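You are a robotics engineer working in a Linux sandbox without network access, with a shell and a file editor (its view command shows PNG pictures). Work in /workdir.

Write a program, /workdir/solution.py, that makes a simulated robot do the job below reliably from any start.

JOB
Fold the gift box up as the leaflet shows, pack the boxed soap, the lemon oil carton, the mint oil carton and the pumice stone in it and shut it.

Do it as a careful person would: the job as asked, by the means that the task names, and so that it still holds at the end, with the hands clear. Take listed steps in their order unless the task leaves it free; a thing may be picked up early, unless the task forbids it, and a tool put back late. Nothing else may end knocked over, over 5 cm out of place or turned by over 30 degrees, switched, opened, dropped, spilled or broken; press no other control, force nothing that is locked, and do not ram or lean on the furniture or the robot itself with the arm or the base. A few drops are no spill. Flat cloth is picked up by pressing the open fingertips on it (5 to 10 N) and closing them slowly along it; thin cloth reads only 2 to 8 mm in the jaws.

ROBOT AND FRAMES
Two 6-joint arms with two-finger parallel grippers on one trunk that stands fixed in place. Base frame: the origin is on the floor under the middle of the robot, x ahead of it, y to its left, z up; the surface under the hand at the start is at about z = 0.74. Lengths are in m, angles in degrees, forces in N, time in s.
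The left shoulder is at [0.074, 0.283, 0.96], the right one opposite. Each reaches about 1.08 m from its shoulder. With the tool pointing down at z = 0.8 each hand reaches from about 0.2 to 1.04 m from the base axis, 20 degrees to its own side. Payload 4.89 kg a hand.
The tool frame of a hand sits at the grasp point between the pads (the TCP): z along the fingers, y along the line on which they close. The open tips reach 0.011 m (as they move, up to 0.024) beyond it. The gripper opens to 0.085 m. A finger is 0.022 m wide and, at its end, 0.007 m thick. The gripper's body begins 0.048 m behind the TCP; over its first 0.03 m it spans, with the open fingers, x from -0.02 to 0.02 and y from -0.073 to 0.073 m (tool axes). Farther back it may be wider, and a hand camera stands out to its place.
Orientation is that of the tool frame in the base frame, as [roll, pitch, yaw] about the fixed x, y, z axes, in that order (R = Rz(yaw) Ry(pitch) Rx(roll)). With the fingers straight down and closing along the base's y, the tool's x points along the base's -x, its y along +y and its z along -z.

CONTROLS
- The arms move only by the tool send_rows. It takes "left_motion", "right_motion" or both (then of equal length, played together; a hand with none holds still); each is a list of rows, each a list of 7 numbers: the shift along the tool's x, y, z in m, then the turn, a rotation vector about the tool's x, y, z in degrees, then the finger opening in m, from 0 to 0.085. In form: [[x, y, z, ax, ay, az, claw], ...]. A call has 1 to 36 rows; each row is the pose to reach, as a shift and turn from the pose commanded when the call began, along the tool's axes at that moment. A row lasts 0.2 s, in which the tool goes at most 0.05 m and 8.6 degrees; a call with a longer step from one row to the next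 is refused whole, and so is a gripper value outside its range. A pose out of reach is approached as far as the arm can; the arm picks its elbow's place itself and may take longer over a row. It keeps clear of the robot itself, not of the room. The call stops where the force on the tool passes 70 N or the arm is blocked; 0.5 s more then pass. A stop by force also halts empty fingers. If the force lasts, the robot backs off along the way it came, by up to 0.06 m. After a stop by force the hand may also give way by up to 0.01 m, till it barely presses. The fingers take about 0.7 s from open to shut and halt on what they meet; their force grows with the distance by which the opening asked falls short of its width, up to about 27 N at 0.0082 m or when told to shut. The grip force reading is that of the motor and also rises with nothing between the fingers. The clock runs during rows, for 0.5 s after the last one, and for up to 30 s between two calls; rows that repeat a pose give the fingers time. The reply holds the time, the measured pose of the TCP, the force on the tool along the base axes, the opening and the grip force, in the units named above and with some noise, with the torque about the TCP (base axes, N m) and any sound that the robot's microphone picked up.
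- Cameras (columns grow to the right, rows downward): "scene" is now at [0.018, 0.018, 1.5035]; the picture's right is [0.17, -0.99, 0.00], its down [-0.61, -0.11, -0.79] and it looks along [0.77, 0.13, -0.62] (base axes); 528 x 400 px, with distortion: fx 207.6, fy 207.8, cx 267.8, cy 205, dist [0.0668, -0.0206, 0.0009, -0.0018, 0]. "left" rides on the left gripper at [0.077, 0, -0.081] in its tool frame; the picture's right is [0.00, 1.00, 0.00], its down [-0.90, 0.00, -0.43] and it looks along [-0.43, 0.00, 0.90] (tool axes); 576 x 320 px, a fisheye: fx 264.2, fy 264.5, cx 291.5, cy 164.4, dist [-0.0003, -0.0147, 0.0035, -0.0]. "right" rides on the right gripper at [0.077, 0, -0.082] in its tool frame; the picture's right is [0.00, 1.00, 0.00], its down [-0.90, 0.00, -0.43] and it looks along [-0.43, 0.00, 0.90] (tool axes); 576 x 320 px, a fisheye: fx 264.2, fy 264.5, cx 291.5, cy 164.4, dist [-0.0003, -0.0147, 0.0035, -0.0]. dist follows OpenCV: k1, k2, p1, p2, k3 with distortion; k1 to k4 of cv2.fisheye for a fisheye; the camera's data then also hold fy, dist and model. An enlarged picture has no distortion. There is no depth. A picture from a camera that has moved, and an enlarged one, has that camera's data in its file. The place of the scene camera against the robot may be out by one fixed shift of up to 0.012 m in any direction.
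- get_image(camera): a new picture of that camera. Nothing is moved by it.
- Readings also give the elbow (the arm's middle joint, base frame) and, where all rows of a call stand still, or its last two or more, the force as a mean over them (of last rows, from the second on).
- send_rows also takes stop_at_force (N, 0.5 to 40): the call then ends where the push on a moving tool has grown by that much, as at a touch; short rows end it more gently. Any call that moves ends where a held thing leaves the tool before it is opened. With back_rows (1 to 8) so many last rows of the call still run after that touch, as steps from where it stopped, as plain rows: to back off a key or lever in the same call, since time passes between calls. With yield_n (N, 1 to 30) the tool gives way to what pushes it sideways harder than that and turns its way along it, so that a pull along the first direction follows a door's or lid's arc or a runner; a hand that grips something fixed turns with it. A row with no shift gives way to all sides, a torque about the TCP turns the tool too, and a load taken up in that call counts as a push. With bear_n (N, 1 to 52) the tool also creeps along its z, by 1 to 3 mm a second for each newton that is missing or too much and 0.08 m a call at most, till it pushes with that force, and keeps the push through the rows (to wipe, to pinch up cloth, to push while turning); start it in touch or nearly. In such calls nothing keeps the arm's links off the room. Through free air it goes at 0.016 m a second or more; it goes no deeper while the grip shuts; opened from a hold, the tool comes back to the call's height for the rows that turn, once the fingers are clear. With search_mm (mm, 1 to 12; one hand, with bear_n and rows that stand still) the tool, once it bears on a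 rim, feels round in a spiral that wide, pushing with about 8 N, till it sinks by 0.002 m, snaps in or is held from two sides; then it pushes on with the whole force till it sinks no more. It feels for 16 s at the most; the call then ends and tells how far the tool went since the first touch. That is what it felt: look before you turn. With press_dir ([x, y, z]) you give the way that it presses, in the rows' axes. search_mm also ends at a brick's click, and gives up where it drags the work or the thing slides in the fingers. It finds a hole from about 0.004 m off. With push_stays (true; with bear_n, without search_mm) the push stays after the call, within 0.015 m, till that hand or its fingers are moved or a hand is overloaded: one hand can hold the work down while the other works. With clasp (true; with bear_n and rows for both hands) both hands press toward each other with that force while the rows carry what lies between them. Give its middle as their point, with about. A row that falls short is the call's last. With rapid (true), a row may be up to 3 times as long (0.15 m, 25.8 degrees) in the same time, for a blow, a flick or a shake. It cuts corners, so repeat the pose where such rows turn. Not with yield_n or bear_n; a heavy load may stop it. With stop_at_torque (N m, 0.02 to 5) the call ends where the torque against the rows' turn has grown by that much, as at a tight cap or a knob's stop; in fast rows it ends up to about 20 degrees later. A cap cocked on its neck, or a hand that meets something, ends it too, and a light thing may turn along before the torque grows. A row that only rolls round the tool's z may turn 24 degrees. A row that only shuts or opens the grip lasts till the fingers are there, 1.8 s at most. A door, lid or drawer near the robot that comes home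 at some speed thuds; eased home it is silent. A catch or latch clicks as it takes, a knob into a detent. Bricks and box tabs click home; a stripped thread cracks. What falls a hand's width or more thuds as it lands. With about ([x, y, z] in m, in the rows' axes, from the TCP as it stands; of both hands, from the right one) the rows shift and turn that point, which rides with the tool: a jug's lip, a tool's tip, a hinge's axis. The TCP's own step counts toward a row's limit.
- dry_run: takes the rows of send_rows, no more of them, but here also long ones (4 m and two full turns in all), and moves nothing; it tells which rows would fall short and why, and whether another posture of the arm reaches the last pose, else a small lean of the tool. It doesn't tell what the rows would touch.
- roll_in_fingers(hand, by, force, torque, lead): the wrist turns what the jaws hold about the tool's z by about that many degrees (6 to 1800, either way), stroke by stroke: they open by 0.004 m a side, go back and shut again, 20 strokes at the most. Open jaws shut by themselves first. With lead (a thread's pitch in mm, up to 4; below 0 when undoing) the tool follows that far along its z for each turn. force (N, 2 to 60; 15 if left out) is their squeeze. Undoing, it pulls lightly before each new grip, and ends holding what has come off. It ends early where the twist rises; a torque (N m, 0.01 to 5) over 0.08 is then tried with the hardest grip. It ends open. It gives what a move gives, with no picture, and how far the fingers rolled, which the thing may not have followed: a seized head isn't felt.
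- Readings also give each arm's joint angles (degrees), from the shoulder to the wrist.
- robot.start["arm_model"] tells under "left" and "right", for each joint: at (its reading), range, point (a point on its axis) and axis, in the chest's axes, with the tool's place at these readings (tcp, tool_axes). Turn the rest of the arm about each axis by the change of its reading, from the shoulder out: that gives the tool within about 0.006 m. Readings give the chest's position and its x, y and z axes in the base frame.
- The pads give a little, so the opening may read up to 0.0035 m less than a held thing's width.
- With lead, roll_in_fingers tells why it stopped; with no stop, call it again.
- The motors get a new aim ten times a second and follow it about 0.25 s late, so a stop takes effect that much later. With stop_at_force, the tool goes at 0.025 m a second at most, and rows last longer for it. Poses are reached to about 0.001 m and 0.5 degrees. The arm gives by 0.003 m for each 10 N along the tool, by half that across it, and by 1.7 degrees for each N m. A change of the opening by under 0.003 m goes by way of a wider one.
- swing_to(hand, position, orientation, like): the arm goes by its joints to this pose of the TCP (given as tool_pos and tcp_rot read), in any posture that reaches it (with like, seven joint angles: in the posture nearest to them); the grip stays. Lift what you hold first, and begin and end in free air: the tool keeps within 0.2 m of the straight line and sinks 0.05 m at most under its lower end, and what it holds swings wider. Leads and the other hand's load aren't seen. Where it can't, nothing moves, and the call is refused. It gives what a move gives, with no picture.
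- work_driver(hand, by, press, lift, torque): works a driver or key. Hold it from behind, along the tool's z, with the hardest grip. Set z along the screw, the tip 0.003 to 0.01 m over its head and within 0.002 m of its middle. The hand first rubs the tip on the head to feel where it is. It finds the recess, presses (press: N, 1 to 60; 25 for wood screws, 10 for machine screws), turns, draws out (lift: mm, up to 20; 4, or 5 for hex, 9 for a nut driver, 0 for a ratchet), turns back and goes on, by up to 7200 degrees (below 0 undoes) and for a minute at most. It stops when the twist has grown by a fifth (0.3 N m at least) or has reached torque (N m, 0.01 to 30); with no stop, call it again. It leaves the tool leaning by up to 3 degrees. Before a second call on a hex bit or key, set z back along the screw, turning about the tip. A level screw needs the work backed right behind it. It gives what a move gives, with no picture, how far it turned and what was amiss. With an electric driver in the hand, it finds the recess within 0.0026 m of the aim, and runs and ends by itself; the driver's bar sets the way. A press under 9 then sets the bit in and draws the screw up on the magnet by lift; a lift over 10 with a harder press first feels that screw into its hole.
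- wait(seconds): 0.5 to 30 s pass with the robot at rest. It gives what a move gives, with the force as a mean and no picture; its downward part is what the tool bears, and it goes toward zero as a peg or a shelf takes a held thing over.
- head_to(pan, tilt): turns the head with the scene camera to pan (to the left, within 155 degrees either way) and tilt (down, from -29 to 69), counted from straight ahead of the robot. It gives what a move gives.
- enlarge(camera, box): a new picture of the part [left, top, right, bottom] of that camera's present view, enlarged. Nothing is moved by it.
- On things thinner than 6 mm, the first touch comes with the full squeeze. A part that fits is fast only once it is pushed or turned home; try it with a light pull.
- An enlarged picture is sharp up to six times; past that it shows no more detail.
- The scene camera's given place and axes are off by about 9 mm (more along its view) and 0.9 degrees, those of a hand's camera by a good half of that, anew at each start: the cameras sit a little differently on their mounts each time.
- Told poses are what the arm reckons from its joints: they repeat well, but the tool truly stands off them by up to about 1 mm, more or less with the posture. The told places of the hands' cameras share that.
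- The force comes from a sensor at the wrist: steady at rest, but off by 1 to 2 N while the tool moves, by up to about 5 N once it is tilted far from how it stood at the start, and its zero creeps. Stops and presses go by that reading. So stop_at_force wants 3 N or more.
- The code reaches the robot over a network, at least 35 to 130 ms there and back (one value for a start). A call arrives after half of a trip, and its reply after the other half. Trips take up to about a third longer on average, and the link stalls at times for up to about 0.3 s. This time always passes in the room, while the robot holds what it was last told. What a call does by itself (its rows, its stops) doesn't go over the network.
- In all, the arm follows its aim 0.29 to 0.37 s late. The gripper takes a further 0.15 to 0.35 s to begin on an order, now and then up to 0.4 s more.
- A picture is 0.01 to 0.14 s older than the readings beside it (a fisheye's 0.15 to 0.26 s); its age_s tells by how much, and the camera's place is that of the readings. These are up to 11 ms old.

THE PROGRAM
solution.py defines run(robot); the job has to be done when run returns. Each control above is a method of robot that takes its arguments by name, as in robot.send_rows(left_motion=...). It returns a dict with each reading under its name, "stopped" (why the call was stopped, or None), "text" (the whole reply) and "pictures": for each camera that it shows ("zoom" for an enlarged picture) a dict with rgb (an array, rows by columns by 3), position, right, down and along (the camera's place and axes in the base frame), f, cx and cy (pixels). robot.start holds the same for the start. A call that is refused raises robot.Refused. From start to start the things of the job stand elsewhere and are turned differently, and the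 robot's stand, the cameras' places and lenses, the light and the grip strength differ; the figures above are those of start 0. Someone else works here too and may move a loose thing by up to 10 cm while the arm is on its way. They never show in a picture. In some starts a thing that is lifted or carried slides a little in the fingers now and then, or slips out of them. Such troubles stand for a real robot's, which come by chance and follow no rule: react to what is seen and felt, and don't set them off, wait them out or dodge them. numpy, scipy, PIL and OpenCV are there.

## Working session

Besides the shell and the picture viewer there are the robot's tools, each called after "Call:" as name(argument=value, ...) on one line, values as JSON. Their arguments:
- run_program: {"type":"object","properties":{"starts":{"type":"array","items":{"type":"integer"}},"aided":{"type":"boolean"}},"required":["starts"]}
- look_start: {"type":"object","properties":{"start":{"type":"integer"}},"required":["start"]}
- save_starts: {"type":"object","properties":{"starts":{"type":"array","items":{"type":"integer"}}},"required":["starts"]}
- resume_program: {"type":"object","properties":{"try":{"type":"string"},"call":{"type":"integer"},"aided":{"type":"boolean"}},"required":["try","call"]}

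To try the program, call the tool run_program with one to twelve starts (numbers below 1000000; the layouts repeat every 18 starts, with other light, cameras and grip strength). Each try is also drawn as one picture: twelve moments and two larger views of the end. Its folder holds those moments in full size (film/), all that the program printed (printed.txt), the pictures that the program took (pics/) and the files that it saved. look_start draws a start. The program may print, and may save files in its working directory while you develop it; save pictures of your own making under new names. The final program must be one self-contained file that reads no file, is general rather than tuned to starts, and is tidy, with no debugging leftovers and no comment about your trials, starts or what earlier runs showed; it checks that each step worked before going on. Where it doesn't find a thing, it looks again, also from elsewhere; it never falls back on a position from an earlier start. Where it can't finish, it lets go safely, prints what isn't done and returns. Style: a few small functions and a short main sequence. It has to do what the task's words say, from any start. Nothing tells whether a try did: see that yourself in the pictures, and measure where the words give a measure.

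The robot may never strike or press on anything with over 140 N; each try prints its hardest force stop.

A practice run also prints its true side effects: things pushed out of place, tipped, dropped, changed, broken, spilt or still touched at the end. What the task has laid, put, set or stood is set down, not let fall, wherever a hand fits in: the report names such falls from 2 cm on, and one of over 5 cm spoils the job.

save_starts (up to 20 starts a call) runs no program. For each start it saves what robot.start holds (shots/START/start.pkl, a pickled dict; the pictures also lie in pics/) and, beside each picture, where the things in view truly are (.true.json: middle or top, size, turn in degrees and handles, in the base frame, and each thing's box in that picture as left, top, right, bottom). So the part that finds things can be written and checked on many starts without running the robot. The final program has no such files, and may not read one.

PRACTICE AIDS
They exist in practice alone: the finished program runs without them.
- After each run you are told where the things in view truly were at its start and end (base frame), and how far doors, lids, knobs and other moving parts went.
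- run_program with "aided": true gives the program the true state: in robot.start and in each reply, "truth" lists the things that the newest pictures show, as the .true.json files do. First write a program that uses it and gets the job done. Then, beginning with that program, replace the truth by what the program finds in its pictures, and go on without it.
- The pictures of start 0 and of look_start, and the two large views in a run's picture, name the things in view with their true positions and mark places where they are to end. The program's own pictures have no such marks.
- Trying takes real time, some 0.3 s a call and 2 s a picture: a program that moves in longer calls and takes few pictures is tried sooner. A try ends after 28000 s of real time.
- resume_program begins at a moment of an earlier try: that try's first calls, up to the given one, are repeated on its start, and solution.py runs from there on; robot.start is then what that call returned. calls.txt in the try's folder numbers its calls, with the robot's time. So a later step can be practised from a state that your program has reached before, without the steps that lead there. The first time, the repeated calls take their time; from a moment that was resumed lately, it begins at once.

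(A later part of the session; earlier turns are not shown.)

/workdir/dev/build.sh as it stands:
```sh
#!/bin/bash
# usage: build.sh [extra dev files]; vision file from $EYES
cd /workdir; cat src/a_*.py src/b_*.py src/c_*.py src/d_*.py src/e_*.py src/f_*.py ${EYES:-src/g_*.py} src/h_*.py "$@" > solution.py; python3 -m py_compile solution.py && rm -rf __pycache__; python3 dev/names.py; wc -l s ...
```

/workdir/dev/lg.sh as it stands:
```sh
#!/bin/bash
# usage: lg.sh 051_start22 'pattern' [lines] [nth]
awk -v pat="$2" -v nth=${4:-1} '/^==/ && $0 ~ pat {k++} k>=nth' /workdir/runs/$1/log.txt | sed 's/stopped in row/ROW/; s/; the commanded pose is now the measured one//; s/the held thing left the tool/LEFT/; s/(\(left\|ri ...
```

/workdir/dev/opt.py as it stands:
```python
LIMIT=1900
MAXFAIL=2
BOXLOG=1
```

```bash
cd /workdir; cat src/h_*; sed -n 1,400p src/g_* | head -260
```

```text
# ---------------------------------------------------------------- the job

TRIES = 5


class Job:
    """The arms, the cameras and all that is known of the room, the box and the goods."""

    def __init__(self, robot):
        self.robot, self.arms = robot, Arms(robot)
        self.eyes = Eyes(robot, self.arms)
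        self.room = self.box = None
        self.shape, self.goods, self.views = dict(FLAT), {}, []

    def survey(self):
        """Finds the blank, the table and the goods, turning the head to other sides if need be."""
        pan, tilt = self.robot.start["head pan, tilt"]
        for attempt, swing in enumerate((0, 0, -25, 25, -55, 55)):
            if attempt:
                self.robot.head_to(pan=pan + swing, tilt=(tilt + 42) / 2)
            ahead = np.array([distance * heading(pan + swing + side)
                              for distance in range(600, 1101, 50) for side in range(-27, 28, 3)])
            for hand in HANDS:
                tips = [distance * heading(-side * SIDES[hand]) + 290 * Z
                        for distance in (680, 760, 840, 920) for side in (55, 65, 75, 85)]
                self.unblock(hand, [rolled_to(hand, tip, -Z, 0, 85) for tip in tips], ahead)
            try:
                return self.take_stock()
            except Trouble as trouble:
                print(f"survey: {trouble}")
        raise Trouble("the things of the job were not found")

    def take_stock(self):
        """Looks at the blank from several sides, which also tells how the cameras sit."""
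        eyes = self.eyes
        wide = eyes.overview()
        self.box = search_box(wide, FLAT)
        if not self.box:
            raise Trouble("the blank is not in sight")
        wide = eyes.balanced(wide, self.box)
        self.room, board = search_room(wide, self.box)
        views = [eyes.close_up(self.box(card_points(FLAT)))]
        goods_view = eyes.close_up(board + 150 * np.array([X, -X, Y, -Y]))
        views.append(eyes.balanced(self.view_from_above(self.box((0, 40, 0))), self.box))
        self.stand_back(other(views[-1].camera))
        views += [eyes.balanced(eyes.view(hand), self.box) for hand in HANDS]
        self.box, fitting = eyes.calibrate(views, self.box)
        if fitting < 0.85:
            raise Trouble("the views of the blank disagree")
        eyes.wide = eyes.renewed(wide)
        self.room, board = search_room(eyes.wide, self.box)
        self.goods = {name: Frame(board) for name in GOODS}
        self.search_goods([name for name in GOODS if not self.find_good(name, eyes.renewed(goods_view), 190)])

    def goods_points(self, but=None):
        return np.vstack([np.empty((0, 3))] + [frame(block_points(GOODS[name].size))
                                               for name, frame in self.goods.items() if name != but])

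    def note_things(self):
        card = self.box(card_points(self.shape))
        self.arms.things = cKDTree(np.vstack([self.room.obstacles.data, card, self.goods_points()]))

    def unblock(self, hand, poses, points):
        """Takes a hand to that one of the poses in which its arm has room and hides least of the points."""
        slack, roll, balls = posture(hand, stack(poses))
        cramped = (slack < 15) | (abs(roll) > 170) | (gaps(balls, self.arms.things).min(1) < 10)
        beside = self.arms.told[other(hand)]
        apart = gap_between(posture(other(hand), stack([beside, backed(beside, 75)])).balls, balls)
        cramped = cramped + np.clip(1 - apart / 50, 0, 3)
        hidden = hidden_share(balls, self.eyes.head, points)
        for index in np.argsort(cramped + hidden + 0.003 * np.arange(len(poses)))[:4]:
            with suppress(Trouble):
                return self.arms.travel(hand, poses[index])

    def stand_back(self, *hands):
        """Takes hands to where they hide nothing and their cameras see the box."""
        self.note_things()
        points = np.vstack([self.box(card_points(self.shape)), self.goods_points()[::4]])
        for hand in hands:
            offsets = [distance * heading(bearing(self.box.origin) - side * SIDES[hand])
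                       for distance in (320, 400, 480) for side in (112, 127, 97, 142, 82)]
            self.unblock(hand, [pose(self.box.origin + offset + 270 * Z, down(bearing(offset), 18), 85)
                                for offset in offsets], points)

    def view_from_above(self, point):
        """A picture from the nearer hand, held over a point for that moment."""
        hand = nearer(point)
        inward = bearing(point) + 100 * SIDES[hand]
        self.note_things()
        self.arms.travel(hand, pose(point + 215 * Z + 50 * heading(inward), down(inward), 85))
        view = self.eyes.view(hand)
        self.stand_back(hand)
        return view

    def let_go(self):
        for hand in filter(self.arms.holds, HANDS):
            Hand(self.arms, hand, self.box).grip(min(85, self.arms.width(hand) + 20))
        self.stand_back(*HANDS)

    def look(self, before=None):
        """With the hands clear, finds the box and how far its creases have come from the angles `before`."""
        before = before or {}
        shapes = [{**self.shape, **{name: angle + part * (self.shape[name] - angle) for name, angle in before.items()}}
                  for part in ((1, 0.5, 0) if before else (1,))]
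        outline = np.vstack([card_points(shape) for shape in shapes])
        hand_views = [self.eyes.view(hand) for hand in HANDS]
        for attempt in range(4):
            self.views = [self.eyes.close_up(self.box(outline)), *hand_views]
            fits = [fit_box(self.views, self.box, shape) for shape in shapes]
            scores = [sum(view.mismatch(box, shape) for view in self.views) + 150 * index
                      for index, (box, shape, _) in enumerate(fits)]
            box, shape, fitting = fits[np.argmin(scores)]
            if fitting > 0.72:
                self.box = box
                self.shape.update({name: ear_angle(self.views, box, shape, name) if "ear" in name else shape[name]
                                   for name in before})
                return self.note_things()
            self.box = search_box(self.eyes.overview(), shapes[attempt % len(shapes)], self.box.origin, 450) or self.box
        raise Trouble("the box is not to be made out")

    def confirm(self):
        """With a hand over the box, makes sure that it still stands where it did, as far as that shows."""
        for camera in ("scene", *sorted(HANDS, key=lambda hand: -self.arms.told[hand].tip[2])):
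            view = self.eyes.view(camera) if camera in HANDS else self.eyes.close_up(self.box(card_points(self.shape)))
            if view.area(view.silhouette(self.box, self.shape), self.box) > 18000:
                box, _, fitting = fit_box([view], self.box, self.shape)
                if fitting < 0.6 or np.hypot(*(box.origin - self.box.origin)[:2]) > 6:
                    raise Trouble("the box is no longer where it stood")
                return

    def find_good(self, name, view, half):
        """Looks for one of the goods round its last known place, on the board or off it."""
        last = self.goods[name]
        score, frame = search_good(view, name, last.origin, half, range(0, 180, 10))
        if score < (0.5 if GOODS[name].bulge else 0.3):
            return False
        level = BOARD if self.room.ground.query(frame.origin[:2])[0] < 9 else 0
        _, frame = search_good(view, name, frame.origin * [1, 1, 0] + Z * level, 90,
                               place_of(frame)[2] + np.arange(-12, 13, 2))
        yaw = place_of(last)[2]
        self.goods[name] = Frame(frame.origin, turn(Z, yaw + wrap(place_of(frame)[2] - yaw, 180)))
        self.note_things()
        return True

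    def search_goods(self, names):
        """Looks farther afield for goods, with each camera in turn and then from above."""
        for name in names:
            last = self.goods[name].origin
            around = last + np.array([X, -X, Y, -Y])[:, None] * [[180], [380]]
            views = [partial(self.eyes.close_up, around[:, 0]), partial(self.eyes.close_up, around[:, 1]),
                     *(partial(self.eyes.view, hand) for hand in HANDS),
                     *(partial(self.view_from_above, point) for point in (self.box.origin, last))]
            if not any(self.find_good(name, view(), 500) for view in views):
                raise Trouble(f"the {name} is not in sight")

    def make_room(self, steps):
        """Slides the box, where need be, to a place at which the next steps can be done."""
        if self.room.margins(steps[:1], place_of(self.box), 6):
            return
        outline = card_points(self.shape)
        goal, margins = self.room.work_place(steps, outline, place_of(self.box))
        for _ in range(6):
            slide(self, self.room.slide_toward(outline, place_of(self.box), goal))
            self.look()
            if len(self.room.margins(steps, place_of(self.box), min(15, min(margins) - 4))) >= len(margins):
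                return
            if effort(place_of(self.box), goal) < 0.1:
                return

    def attempt(self, step):
        choice = self.room.choose(step, self.box)
        if choice.margin <= 0:
            raise Trouble("it is out of reach")
        lead = Hand(self.arms, choice.hand, self.box, choice.lead)
        helper = Hand(self.arms, other(choice.hand), self.box)
        if step.helpers is not None and step.helpers.tip.shape[1] == 1:
            pin(self, helper, pick(step.helpers, (choice.helper, 0)), 22)
        else:
            helper.flip = choice.helper == 1
        step.action(self, lead, helper)
        self.shape.update(step.result)
        self.stand_back(lead.name, *[helper.name] * (step.helpers is not None))

    def do_next(self, steps):
        """Does the first of the steps, and again until it is seen to have worked."""
        step = steps[0]
        for _ in range(TRIES):
            before = {name: self.shape[name] for name in step.result}
            try:
                self.make_room(steps)
                self.attempt(step)
            except Trouble as trouble:
                print(f"{step.name}: {trouble}")
                self.let_go()
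                self.shape.update(step.result)
            self.look(before)
            if step.check(self):
                return
        raise Trouble(f"could not {step.name}")


def run(robot):
    job, steps = Job(robot), []
    try:
        job.survey()
        steps = list_steps(job)
        while steps:
            job.do_next(steps)
            steps.pop(0)
        print("The box is folded, packed and shut.")
    except (Trouble, robot.Refused) as trouble:
        print(f"Stopped: {trouble}.  Not done:", ", ".join(step.name for step in steps) or "everything")
        if steps:
            with suppress(Trouble, robot.Refused):
                job.let_go()


# ---------------------------------------------------------------- seeing

CARD_COLOUR = np.array([63.0, 122.0, 115.0])
ROOM_COLOUR = np.array([126.0, 123.0, 110.0])
GRAIN = 1.5
OUTLINES = {name: beads([(x, y, 0) for x, y in panel.outline], 9) for name, panel in PANELS.items()}


def disc(radius):
    return cv2.getStructuringElement(cv2.MORPH_ELLIPSE, (2 * radius + 1,) * 2)


def morph(mask, operation, radius):
    return cv2.morphologyEx(mask.astype(np.uint8), operation, disc(radius)) > 0


def sample(image, pixels):
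    return ndimage.map_coordinates(image, pixels[:, ::-1].T, order=1, mode="nearest")


def blobs(mask):
    """The connected parts of a mask, the largest first."""
    count, labels, stats, _ = cv2.connectedComponentsWithStats(mask.astype(np.uint8))
    return [labels == label for label in 1 + np.argsort(-stats[1:, cv2.CC_STAT_AREA])[:12]]


def shares(rgb):
    """Red, green and blue as parts of a pixel's brightness."""
    return np.moveaxis((rgb + 3) / (rgb + 3).sum(-1, keepdims=True), -1, 0)


def is_card(rgb):
    red, green, blue = shares(rgb)
    return (red < 0.275) & (blue - green < 0.06) & (green - blue < 0.10)


def is_wood(rgb):
    red, green, blue = shares(rgb)
    return (abs(red - blue - 0.185) < 0.06) & (abs(green - 0.34) < 0.016) & (rgb[..., 0] > 50)


def hidden_share(balls, eye, points):
    """For each of an arm's postures, the share of the points that it hides from the eye."""
    along = (balls - eye) @ unit(points - eye).T
    across = np.sum((balls - eye) ** 2, -1)[..., None] - along ** 2
    return (across < (BALL_RADII[:, None] + 20) ** 2).any(1).mean(1)


def mount(values):
    """A small shift and turn of a camera."""
    return Frame(values[:3], turn(values[3:], 1))


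class View:
    """A picture with its camera's place, balanced in colour, and the parts of it that the arms hide."""

    def __init__(self, camera, picture, error, gain, arms):
        self.camera, self.lens, self.arms = camera, picture, arms
        axes = np.column_stack([picture[axis] for axis in ("right", "down", "along")])
        self.told = Frame(1000 * np.array(picture["position"]) - Z * TABLE, Rotation.from_matrix(axes).as_matrix())
        self.place = self.told(mount(error))
        self.rgb = cv2.GaussianBlur(np.float32(picture["rgb"] * gain), (0, 0), 0.7)
        self.clear = self.unhidden()
        self.card = morph(is_card(self.rgb) & self.clear, cv2.MORPH_CLOSE, 2)

    def project(self, points):
        x, y, z = np.moveaxis(self.place.inverse()(points), -1, 0)
        lens, off_axis = self.lens, np.hypot(x, y) + 1e-9
        if lens.get("model") == "fisheye":
            angle = np.arctan2(off_axis, z)
            scale = angle * np.polyval([*lens["dist"][::-1], 1], np.minimum(angle, 1.5) ** 2) / off_axis
            x, y = x * scale, y * scale
        else:
            x, y = x / np.maximum(z, 1), y / np.maximum(z, 1)
            if "dist" in lens:
                k1, k2, p1, p2, k3 = lens["dist"]
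                square = np.minimum(x * x + y * y, 3)
                scale = np.polyval([k3, k2, k1, 1], square) + 2 * p1 * y + 2 * p2 * x
                x, y = x * scale + p2 * square, y * scale + p1 * square
        return np.stack([lens["cx"] + lens["f"] * x, lens["cy"] + lens.get("fy", lens["f"]) * y], axis=-1)

    def fill(self, polygons):
        """A mask of polygons in space."""
        mask = np.zeros(self.rgb.shape[:2], np.uint8)
        for polygon in polygons:
            cv2.fillPoly(mask, [np.int32(np.clip(self.project(polygon), -5000, 5000) * 8)], 1, shift=3)
        return mask > 0

    def unhidden(self):
        def ring(centre, radius):
            first = unit(np.cross(centre - self.place.origin, self.place.axes[:, 0]))
            second = unit(np.cross(centre - self.place.origin, first))
            return [centre + radius * (first * cos(angle) + second * sin(angle)) for angle in range(0, 360, 20)]
        rings = []
        for hand, balls in self.arms.items():
            radii = BALL_RADII[:4] + 3 if hand == self.camera else BALL_RADII + 14
            rings += [ring(centre, radius) for centre, radius in zip(balls, radii)
                      if self.place.inverse()(centre)[2] > radius]
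        clear = ~self.fill(rings) & morph(ndimage.binary_fill_holes(self.lens["rgb"].max(-1) > 6), cv2.MORPH_ERODE, 3)
        return cv2.erode(np.uint8(clear), disc(2), borderValue=0) > 0

    def plan_view(self, centre, half, step):
        """The picture laid on the level plane through `centre`: its colours, clear parts and points."""
        offsets = np.arange(-half, half, step)
        points = centre + np.stack([*np.meshgrid(offsets, offsets), np.zeros((len(offsets),) * 2)], axis=-1)
        pixels = np.float32(self.project(points))
        return (cv2.remap(self.rgb, pixels, None, cv2.INTER_LINEAR),
                cv2.remap(np.uint8(self.clear), pixels, None, cv2.INTER_NEAREST) > 0, points)

    def faces(self, box, shape):
        """For each panel, the outline of the face that is turned to the camera, on the flat blank."""
        frames, eye = fold(shape), box.inverse()(self.place.origin)
        return {name: outline + Z * CARD * (frames[name].inverse()(eye)[2] > 0) for name, outline in OUTLINES.items()}

    def silhouette(self, box, shape):
        frames = fold(shape)
        mask = self.fill(box(frames[name](face)) for name, face in self.faces(box, shape).items())
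        return morph(mask, cv2.MORPH_CLOSE, 2)

    def grain(self, box):
        """The size of a pixel at the box."""
        return np.linalg.norm(box.origin - self.place.origin) / self.lens["f"]

    def area(self, mask, box):
        """The size of the clear part of a mask, in square mm at the box."""
        return np.sum(mask & self.clear) * self.grain(box) ** 2

    def mismatch(self, box, shape):
        """The area by which the box so placed and folded differs from the picture."""
        return self.area(self.silhouette(box, shape) != self.card, box)

    def excess(self, box, shape):
        """The area of card that shows close round the box so placed and folded."""
        beyond = cv2.distanceTransform(np.uint8(~self.silhouette(box, shape)), cv2.DIST_L2, 5) * self.grain(box)
        return self.area(self.card & (beyond > 4) & (beyond < 24), box)

    def contour(self, box, shape):
        """For each panel, those points of its outline that bound the box in the clear part of the picture."""
        frames, edge = fold(shape), ~morph(self.silhouette(box, shape), cv2.MORPH_ERODE, 2) & self.clear
        return {name: face[sample(np.float32(edge), self.project(box(frames[name](face)))) > 0.5]
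                for name, face in self.faces(box, shape).items()}

    @cached_property
    def field(self):
        """The distance to the card's edge in pixels, at twice the picture's size; negative on the card."""
        rgb = cv2.resize(self.rgb, None, fx=2, fy=2)
        redness, card = rgb @ np.float32([2, -1, -1]), morph(is_card(rgb), cv2.MORPH_CLOSE, 4)
        halfway = (cv2.erode(redness, disc(6)) + cv2.dilate(redness, disc(6))) / 2
        card = morph(card, cv2.MORPH_ERODE, 2) | morph(card, cv2.MORPH_DILATE, 3) & (redness < halfway)
        card = np.uint8(morph(card, cv2.MORPH_CLOSE, 4))
        outside, inside = (cv2.distanceTransform(mask, cv2.DIST_L2, 5) for mask in (1 - card, card))
        return cv2.GaussianBlur(outside - inside, (0, 0), 1.5) / 2

    @cached_property
    def edges(self):
        """From 0 to 1, how much each pixel looks like a cut edge: a thin streak on the card or its contour."""
        red = np.log(self.rgb[..., 0] + 20)
        thin = cv2.morphologyEx(red, cv2.MORPH_CLOSE, disc(3)) - cv2.morphologyEx(red, cv2.MORPH_OPEN, disc(3))
        field = self.field[::2, ::2]
        edges = np.maximum(np.minimum(thin / 0.25, 1) * (field < 2), abs(field) < 1.5) * self.clear
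        return cv2.GaussianBlur(np.float32(edges), (0, 0), 1.5)

    def misses(self, contour, box, frames):
        points = np.vstack([frames[name](points) for name, points in contour.items()])
        return sample(self.field, 2 * self.project(box(points)) + 0.5)


def fit_card(views, model, values, spreads, scales):
    """Adjusts the values, from which `model` makes a box and its shape, till its contour fits the views."""
    def misses(values):
        box, shape = model(values)
        frames = fold(shape)
        return np.concatenate([view.misses(contour, box, frames) for view, contour in zip(views, contours)])

    expected = values = np.array(values, float)
    spreads = np.array(spreads, float)
    for scale in scales:
        contours = [view.contour(*model(values)) for view in views]
        miss = misses(values)
        slopes = np.array([misses(values + step) - miss for step in 0.05 * np.eye(len(values))]) / 0.05
        weighted = slopes / (1 + (miss / scale) ** 2) ** 2 / (2 * scale ** 2)
        values = values - np.linalg.solve(weighted @ slopes.T + np.diag(spreads ** -2.0),
                                          weighted @ miss + (values - expected) / spreads ** 2)
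    return values, np.mean(abs(misses(values)) < 2.5) if len(miss) > 30 else 0.0


def fit_box(views, box, shape, height_doubt=0.001):
    """The box's place and crease angles, and the part of its contour that fits."""
    def model(values):
        return Frame(values[:3], turn(Z, values[3])), {**shape, **dict(zip(bent, values[4:]))}
    bent = [name for name, angle in shape.items() if abs(angle) > 3 or "ear" in name and shape[PANELS[name].parent] > 3]
    values, fitting = fit_card(views, model, [*box.origin, place_of(box)[2], *(shape[name] for name in bent)],
                               [20, 20, height_doubt, 8] + [4] * len(bent), (8, 4, 2, 1, 1))
    return *model(values), fitting


def ear_angle(views, box, shape, name):
    """An ear's angle, told by its cut edges, since its outline mostly lies against other card."""
    outline, angles = OUTLINES[name] + Z * CARD / 2, np.arange(-12, 112, 3)
    edge = outline[(abs(outline[:, 1]) > 80) & (abs(outline[:, 0]) > 100)]
    scores = [sum(sample(view.edges, view.project(box(fold({**shape, name: angle})[name](edge)))).mean()
                  for view in views) for angle in angles]
    return angles[np.argmax(scores)]


def search_box(view, shape, around=np.zeros(3), half=1400):
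    """The rough place of the box anywhere in a part of a view, or None."""
    _, _, points = view.plan_view(around, half, 6)
    pixels = np.float32(view.project(points))
    ahead = view.place.inverse()(points)[..., 2] > 0.6 * np.linalg.norm(points - view.place.origin, axis=-1)

    def laid_flat(mask):
        return (cv2.remap(np.uint8(mask), pixels, None, cv2.INTER_NEAREST) > 0) & ahead

    def centred(blob, yaw):
        middle = points[blob].mean(0)
        drawn = points[laid_flat(view.silhouette(on_table(*middle[:2], yaw), shape))]
        return on_table(*(2 * middle - np.vstack([middle, drawn]).mean(0))[:2], yaw)

    def fitted(box):
        """The camera's distance may be out, so the box may seem to hover; it is then set down along the sight."""
        for _ in range(3):
            box, _, fitting = fit_box([view], box, shape, 20)
        sight = box.origin - view.place.origin
        return fitting, on_table(*(box.origin - sight * box.origin[2] / sight[2])[:2], place_of(box)[2])

    mismatch = partial(view.mismatch, shape=shape)
    guesses = [min((centred(blob, yaw) for yaw in range(first, first + 60, 10)), key=mismatch)
               for blob in blobs(morph(laid_flat(view.card), cv2.MORPH_OPEN, 3))[:2] for first in range(0, 360, 60)]
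    fits = map(fitted, sorted(guesses, key=mismatch)[:6])
    found = [(mismatch(box) * (1.2 - fitting), box) for fitting, box in fits if fitting > 0.75]
    return min(found, key=lambda option: option[0], default=(0, None))[1]


def whole_board(hidden, eye):
    """Points all over the board, corners included, from the points of the table that its top hides."""
    top = (hidden + (eye - hidden) * BOARD / eye[2]) * [1, 1, 0]
    middle, size, yaw = cv2.minAreaRect(np.float32(top[:, :2]))
    grid = itertools.product(*(np.linspace(-1, 1, 28) * (side / 2 + 1) for side in size), [0])
    return on_table(*middle, yaw)(list(grid)) if max(size) < 285 else top


def search_room(view, box):
    """The table's near edge and what stands on it, and the middle of the board with the goods."""
    rgb, clear, points = view.plan_view(box.origin, 900, 5)
    blank = sample(np.float32(view.silhouette(box, FLAT)), view.project(points.reshape(-1, 3))).reshape(clear.shape) > 0
    wood = blobs(morph(is_wood(rgb) & clear, cv2.MORPH_OPEN, 2) | blank)[0] & ~blank
    corners = cv2.boxPoints(cv2.minAreaRect(np.float32(points[wood][:, :2])))
    normal = max(unit(corners - np.roll(corners, 1, axis=0)), key=lambda side: side @ box.origin[:2])
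    # The table's front face shows as a strip before its edge.
    offset = np.percentile(points[wood][:, :2] @ normal, 0.3) + 20
    table = cv2.fillConvexPoly(np.zeros(wood.shape, np.uint8), np.int32((corners - points[0, 0, :2]) / 5), 1)
    covered = morph(table, cv2.MORPH_ERODE, 10) & clear & ~is_wood(rgb) & ~morph(blank, cv2.MORPH_DILATE, 2)
    obstacles, board = [], None
    for blob in blobs(morph(morph(covered, cv2.MORPH_OPEN, 2), cv2.MORPH_CLOSE, 6)):
        if board is None and np.sum(is_good(rgb, "boxed soap")[blob]) > 20:
            board = whole_board(points[ndimage.binary_fill_holes(blob)], view.place.origin)
            obstacles += [board, board + Z * BOARD]
```

```bash
cd /workdir; ls runs/064_start40 | head -50; ls runs/064_start40/pics | tail -20; grep -n '^==' runs/064_start40/log.txt | tail -20; cat dev/trace.py; cat dev/res.sh; cat dev/resume.py
```

```text
011_cal.pkl
011_good.pkl
011_state.pkl
031_look.pkl
041_look.pkl
041_state.pkl
061_look.pkl
061_state.pkl
077_look.pkl
077_state.pkl
092_look.pkl
092_state.pkl
107_look.pkl
107_state.pkl
122_look.pkl
122_state.pkl
140_look.pkl
140_state.pkl
162_look.pkl
162_state.pkl
178_look.pkl
189_look.pkl
189_state.pkl
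206_look.pkl
206_state.pkl
224_look.pkl
224_state.pkl
241_look.pkl
241_state.pkl
243_good.pkl
257_look.pkl
257_state.pkl
259_good.pkl
273_look.pkl
273_state.pkl
275_good.pkl
289_look.pkl
289_state.pkl
291_good.pkl
305_look.pkl
305_state.pkl
calls.txt
film
film.png
log.txt
pics
printed.txt
solution.py
373_left.json
373_left.png
374_right.json
374_right.png
375_zoom.json
375_zoom.png
376_scene.json
376_scene.png
377_zoom.json
377_zoom.png
378_scene.json
378_scene.png
379_zoom.json
379_zoom.png
380_scene.json
380_scene.png
381_zoom.json
381_zoom.png
382_scene.json
382_scene.png
10:== #11 real 45 cpu 6 fold the left side 30 right 0 -8.4 -4.9 to 30 lean 28
39:== #41 real 296 cpu 71 fold the right side 19 left 1 -26.6 -4.9 to 150 lean 28
58:== #61 real 419 cpu 73 fold the right front ear 18 left 0 -26.8 -0.0 to 180 lean 42
71:== #77 real 515 cpu 74 fold the right back ear 13 left 0 4.9 -16.6 to -120 lean 28
84:== #92 real 586 cpu 76 fold the left front ear 12 right 0 -4.9 -8.4 to 60 lean 28
97:== #107 real 644 cpu 77 fold the left back ear 12 left 0 -4.9 8.4 to -60 lean 28
110:== #122 real 740 cpu 79 fold the front 14 right 0 -8.4 -4.9 to 30 lean 28
127:== #140 real 811 cpu 80 roll the inner wall in 15 right 0 -4.1 24.9 to 60 lean 42
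148:== #162 real 910 cpu 81 fold the back 18 left 0 
172:== #189 real 1029 cpu 91 fold the left wing 30 left 2 8.4 4.9 to -150 lean 28
187:== #206 real 1121 cpu 93 fold the right wing 30 left 2 8.4 4.9 to -150 lean 28
203:== #224 real 1212 cpu 94 fold the flap 30 left 1 8.4 -20.1 to -150 lean 28
218:== #241 real 1269 cpu 95 pack the boxed soap 30 right 0 
233:== #257 real 1297 cpu 96 pack the lemon oil carton 30 right 1 
248:== #273 real 1327 cpu 97 pack the mint oil carton 30 right 5 
263:== #289 real 1361 cpu 98 pack the pumice stone 30 right 8 
278:== #305 real 1411 cpu 100 shut the box 30 left 0 0.0 -83.0 to -90 lean 35

def _trace():
    import pickle, time, traceback, os
    G=globals(); T={}; fresh={}; N=[G.get('N0',0)]; t0=time.time(); J=G['JOBS']=[]; LIMIT=G.get('LIMIT',1900); MAXFAIL=G.get('MAXFAIL',3); fails=[0]
    TN={'front':'front wall','rim':'wall top','inner':'inner wall','back':'back wall','lid':'lid','flap':'lid flap'}
    for s in HANDS: TN.update({f'{s} side':f'{s} side',f'{s} front ear':f'{s} front ear',f'{s} back ear':f'{s} back ear',f'{s} wing':f'{s} lid wing'})
    ab=lambda n:''.join(w[0] for w in n.split()) if ' ' in n else n[:3]
    tp=lambda t:np.array([t['centre'][0]*1000,t['centre'][1]*1000,t['yaw']])
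    log=open('log.txt','w'); f=lambda a:' '.join('%.1f'%x for x in a)
    def P(*a): print(*a,file=log,flush=True)
    G['P']=P
    def say(*a): P('!!',*a); print(*a) if 'Stopped' in str(a) or 'The box is' in str(a) else 0
    class Proxy:
        def __init__(s,r): s.r,s.start,s.Refused=r,r.start,r.Refused
        def __getattr__(s,k):
            def call(**a):
                if time.time()-t0>LIMIT: P('TIME LIMIT'); raise SystemExit
                r=getattr(s.r,k)(**a); N[0]+=1
                for t in r.get('truth',[]): T[t['name']]=fresh[t['name']]=t
                if 'reach' in r.get('text',''): P('TEXT',r['text'][:500].replace('\n',' | '))
                if k=='send_rows':
                    h=[h for h in HANDS if h+'_motion' in a]
                    if J and J[0].box:
                        A=J[0].arms; old=A.reply; A.reply=r; B=J[0].box
                        P(f"     #{N[0]} {r['t']:.0f}s n{len(a[h[0]+'_motion'])}",*[f"{x[0]} {f(B.inverse()(A.measured(x).tip))} w{A.width(x):.1f} F {f(A.force(x)@B.axes)}" for x in h],(r['stopped'] or '')[:110],r.get('heard') or '',
                          ' '.join(f"{ab(n)}={t['now']:.0f}" for n in J[1:] and J[1].result or () for t in r.get('truth',[]) if t['name']=='gift box '+TN[n]),*['box '+f(B.inverse()(np.array(t['centre'])*1000-Z*741)) for t in r.get('truth',[]) if t['name']=='gift box' and G.get('BOXLOG')]); A.reply=old
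                return r
            return call
    def wrap_(cls,name,after=None,before=None):
        o=getattr(cls,name)
        def w(self,*a,**k):
            if before: before(self,*a)
            r=o(self,*a,**k)
            if after: after(self,r,*a)
            return r
        setattr(cls,name,w)
    def err(box): return f(difference(tp(T['gift box']),place_of(box))) if 'gift box' in T else ''
    def dump(tag,job,views,**k):
        pickle.dump(dict(views=[(v.camera,v.lens,v.arms) for v in views],errors=job.eyes.errors,gains=job.eyes.gains,box=place_of(job.box),shape=dict(job.shape),truth=dict(T),**k),open(f'{N[0]:03d}_{tag}.pkl','wb'))
    def state(job):
        return dict(errors=job.eyes.errors,gains=job.eyes.gains,box=place_of(job.box),shape=dict(job.shape),wide=(job.eyes.wide.lens,job.eyes.wide.arms),room=(job.room.normal[:2],job.room.offset,np.array(job.room.obstacles.data)),goods={n:(g.origin,g.axes) for n,g in job.goods.items()},widths={h:job.arms.told[h].width for h in HANDS})
    def looked(job,r,*a):
        P(f"  look #{N[0]} at",f(place_of(job.box)),'err',err(job.box),'fit %.2f'%fit_box(job.views,job.box,job.shape)[2],' '.join(f"{ab(n)}={x:.0f}/{fresh.get('gift box '+TN[n],{}).get('now',np.nan):.0f}" for n,x in job.shape.items() if abs(x)>2))
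        dump('look',job,job.views,before=a[0] if a else None); fresh.clear()
    wrap_(Job,'look',looked)
    wrap_(Job,'confirm',lambda job,r:P('  confirmed err',err(job.box)))
    sg=search_good; SC=[]
    def sg_(*a): r=sg(*a); SC.append(r[0]); return r
    G['search_good']=sg_
    def good(job,r,name,view,half):
        d=difference(tp(T[name]),place_of(job.goods[name])) if name in T else np.zeros(3); d[2]=wrap(d[2],180)
        P('  good',name,view.camera,r,np.round(SC,2),'err',f(d),'z',job.goods[name].origin[2]); SC.clear(); dump('good',job,[view],name=name,at=job.goods[name].origin)
    wrap_(Job,'find_good',good)
    def cal(e,r,views,box): P('  calibrated err',err(r[0]),'fit %.2f'%r[1],{k:f(v) for k,v in e.errors.items()}); dump('cal',J[0],views+[e.wide])
    wrap_(Eyes,'calibrate',cal)
    wrap_(Job,'survey',before=lambda job:J.append(job),after=lambda job,r:P('  room',round(bearing(job.room.normal)),round(job.room.offset),len(job.room.obstacles.data)))
    def att(job,step):
        c=job.room.choose(step,job.box); h=''; J[1:]=[step]
        if c.helper is not None:
            z=-step.helpers.axes[c.helper,0][:,2]; h=f'{f(step.helpers.tip[c.helper,0,:2])} to {bearing(z):.0f} lean {np.degrees(np.arccos(z[2])):.0f}'
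        P(f'== #{N[0]} real {time.time()-t0:.0f} cpu {time.process_time():.0f}',step.name,'%.0f'%c.margin,c.hand,c.lead,h)
        pickle.dump(dict(state(job),step=step.name),open(f'{N[0]:03d}_state.pkl','wb'))
        if G.get('STOP_AT') and step.name.startswith(G['STOP_AT']): raise SystemExit
        fails[0]+=J[2:3]==[] and last[0]==step.name; last[0]=step.name
        if fails[0]>MAXFAIL: P('TOO MANY FAILS'); raise SystemExit
    last=[None]; wrap_(Job,'attempt',before=att)
    wrap_(Room,'work_place',lambda room,r,*a:P(f'  goal cpu {time.process_time():.0f}',f(r[0]),np.round(r[1])))
    ps=plan_slide
    def plan(job,goal):
        r=ps(job,goal); P('  slide',r[0],f(r[1].tip),'toward',f(goal),'to',f(place_of(r[2][-1]))); return r
    G['plan_slide']=plan
    real_print=print
    def pr(*a,**k):
        if k: return real_print(*a,**k)
        P('!!',*a); real_print(str(' '.join(map(str,a)))[:110])
    G['print']=pr
    r0=run
    def run_(robot):
        try: r0(Proxy(robot))
        except SystemExit: pass
        except Exception: P(traceback.format_exc()); real_print(traceback.format_exc()[-400:])
        real_print('last:',last[0],'real %.0f'%(time.time()-t0))
    G['run']=run_
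_trace()
#!/bin/bash
# usage: res.sh runs/X/NNN_state.pkl [more files]
cd /workdir; p=$1; shift
python3 -c "
import sys,zlib,base64,os
print('STATE=%r'%base64.b64encode(zlib.compress(open('$p','rb').read())).decode())
print('N0=%d'%int(os.environ.get('N0',os.path.basename('$p')[:3])))" > /tmp/state.py
dev/build.sh dev/opt.py /tmp/state.py dev/resume.py "$@" dev/trace.py

def restore(robot):
    import pickle, base64, zlib
    S=pickle.loads(zlib.decompress(base64.b64decode(STATE)))
    first=robot.wait(seconds=0.5); first['pictures']={'scene':S['wide'][0]}
    robot.start=first
    job=Job(robot); e=job.eyes
    e.errors,e.gains=S['errors'],S['gains']
    e.wide=View('scene',S['wide'][0],e.errors['scene'],e.gains['scene'],S['wide'][1])
    job.room=Room(*S['room']); job.box=on_table(*S['box']); job.shape=S['shape']
    job.goods={n:Frame(*g) for n,g in S['goods'].items()}
    for h in HANDS:
        job.arms.told[h]=job.arms.told[h]._replace(width=globals().get('WIDTHS',S['widths'])[h]); job.arms.told[h]=job.arms.measured(h)
    job.note_things(); JOBS.append(job)
    steps=list_steps(job); names=[s.name for s in steps]
    return job,steps[names.index(globals().get('RENAME',{}).get(S['step'],S['step'])):]
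def run(robot):
    job,steps=restore(robot)
    if 'experiment' in globals():
        JOBS[1:]=[steps[0]]
        return experiment(job,steps)
    try:
        while steps:
            job.do_next(steps); steps.pop(0)
        print("The box is done")
    except (Trouble, robot.Refused) as trouble: print(f"Stopped: {trouble}")
```

```bash
cd /workdir; dev/lg.sh 064_start49 'shut the box' 45 | cut -c1-230
```

```text
== #336 real 1521 cpu 74 shut the box 30 left 0 0.0 -83.0 to -90 lean 35
#337 910s n11 r -0.4 -116.3 97.2 w0.0 F 0.2 1.5 0.0   fla=51 box 0.2 0.2 -0.0
#338 915s n15 l -0.6 304.8 122.5 w71.9 F -2.6 -4.9 2.2   lid=-0 fla=51 box 0.2 0.2 -0.0
  confirmed err -0.1 -0.3 0.0
#340 917s n5 r -0.0 -83.7 31.9 w0.0 F 0.3 0.4 -0.1   lid=-0 fla=51 box 0.2 0.2 -0.0
#341 918s n3 l -0.5 300.1 70.9 w71.9 F -2.7 -3.5 1.6   lid=-0 fla=51 box 0.2 0.2 -0.0
#342 926s n36 l 0.2 71.7 80.2 w72.3 F -2.4 -0.7 2.3   bac=91 lid=19 box 0.1 -2.0 -0.0
#343 930s n8 l 0.4 43.3 59.5 w74.9 F -2.5 -0.7 7.2   bac=91 lid=43 box 0.5 -3.4 -0.0
#344 932s n7 r -0.1 -120.3 124.1 w0.0 F 0.6 1.4 -0.3   bac=91 lid=43 fla=51 box 0.5 -3.4 -0.0
#345 933s n4 l 0.0 36.7 58.7 w74.9 F -1.5 0.0 5.7   bac=91 lid=43 fla=51 box 0.7 -9.2 -0.0
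#346 934s n2 r -0.1 -92.9 125.7 w0.0 F 0.7 0.6 -0.2   bac=91 lid=43 fla=51 box 0.7 -9.2 -0.0
#347 939s n21 r 0.6 -68.5 83.0 w0.0 F 0.5 0.4 0.2   bac=91 lid=43 fla=51 box 0.7 -9.2 -0.0
#348 941s n5 l 0.1 37.5 54.9 w70.0 F -1.6 0.6 3.6 r 0.5 -71.7 74.1 w0.0 F 0.6 0.6 0.6   bac=91 lid=41 fla=51 box 0.5 -24.0 -0.0
#349 942s n5 l 0.3 37.0 53.8 w68.0 F -2.0 0.4 5.9 r -0.0 -73.3 63.2 w0.0 F 1.1 0.2 0.2   bac=91 lid=43 fla=58 box 0.5 -24.0 -0.0
#350 945s n5 l -0.2 37.2 50.1 w63.7 F -1.7 1.2 5.3 r 0.3 -74.6 53.1 w0.0 F 0.0 1.3 0.7   bac=91 lid=40 fla=51 box 0.5 -34.3 -0.0
#351 946s n3 l -0.1 36.1 47.8 w64.0 F -1.8 1.3 5.4 r 0.5 -76.4 48.0 w0.0 F 0.8 1.0 0.2   bac=91 lid=41 fla=52 box 0.5 -34.3 -0.0
#352 947s n1 l 0.2 37.0 48.5 w63.7 F -5.2 6.7 10.0   bac=91 lid=42 fla=48 box 0.5 -34.3 -0.0
#353 948s n2 r 0.5 -107.3 70.2 w0.0 F 0.3 1.6 -0.1   bac=91 lid=44 fla=43 box 0.0 -35.1 -0.0
#354 950s n2 l 0.1 35.1 43.2 w63.4 F -2.5 1.6 5.1   bac=91 lid=42 fla=43 box 0.2 -51.3 -0.0
#356 954s n9 l 0.2 72.9 117.8 w71.9 F -0.8 0.2 1.1   lid=27 fla=43 box 0.3 -71.8 -0.0
#357 959s n20 l -48.0 315.0 265.5 w84.8 F -0.8 -1.4 1.1   bac=48 box 0.3 -71.8 -0.0
#358 962s n11 r -182.5 -257.4 258.2 w85.1 F 1.1 1.4 -0.2   lid=22 fla=43 box 0.3 -71.8 -0.0
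!! Stopped: the box is not to be made out.  Not done: shut the box, press the lid home
#369 977s n4 l -12.8 -319.9 270.2 w84.8 F 1.4 0.6 1.4   bac=48 lid=22 fla=43 box 8.6 34.8 0.0
#370 980s n3 r 230.0 220.3 270.0 w85.1 F -1.3 -1.5 -0.3   bac=48 lid=22 fla=43 box 8.6 34.8 0.0
```

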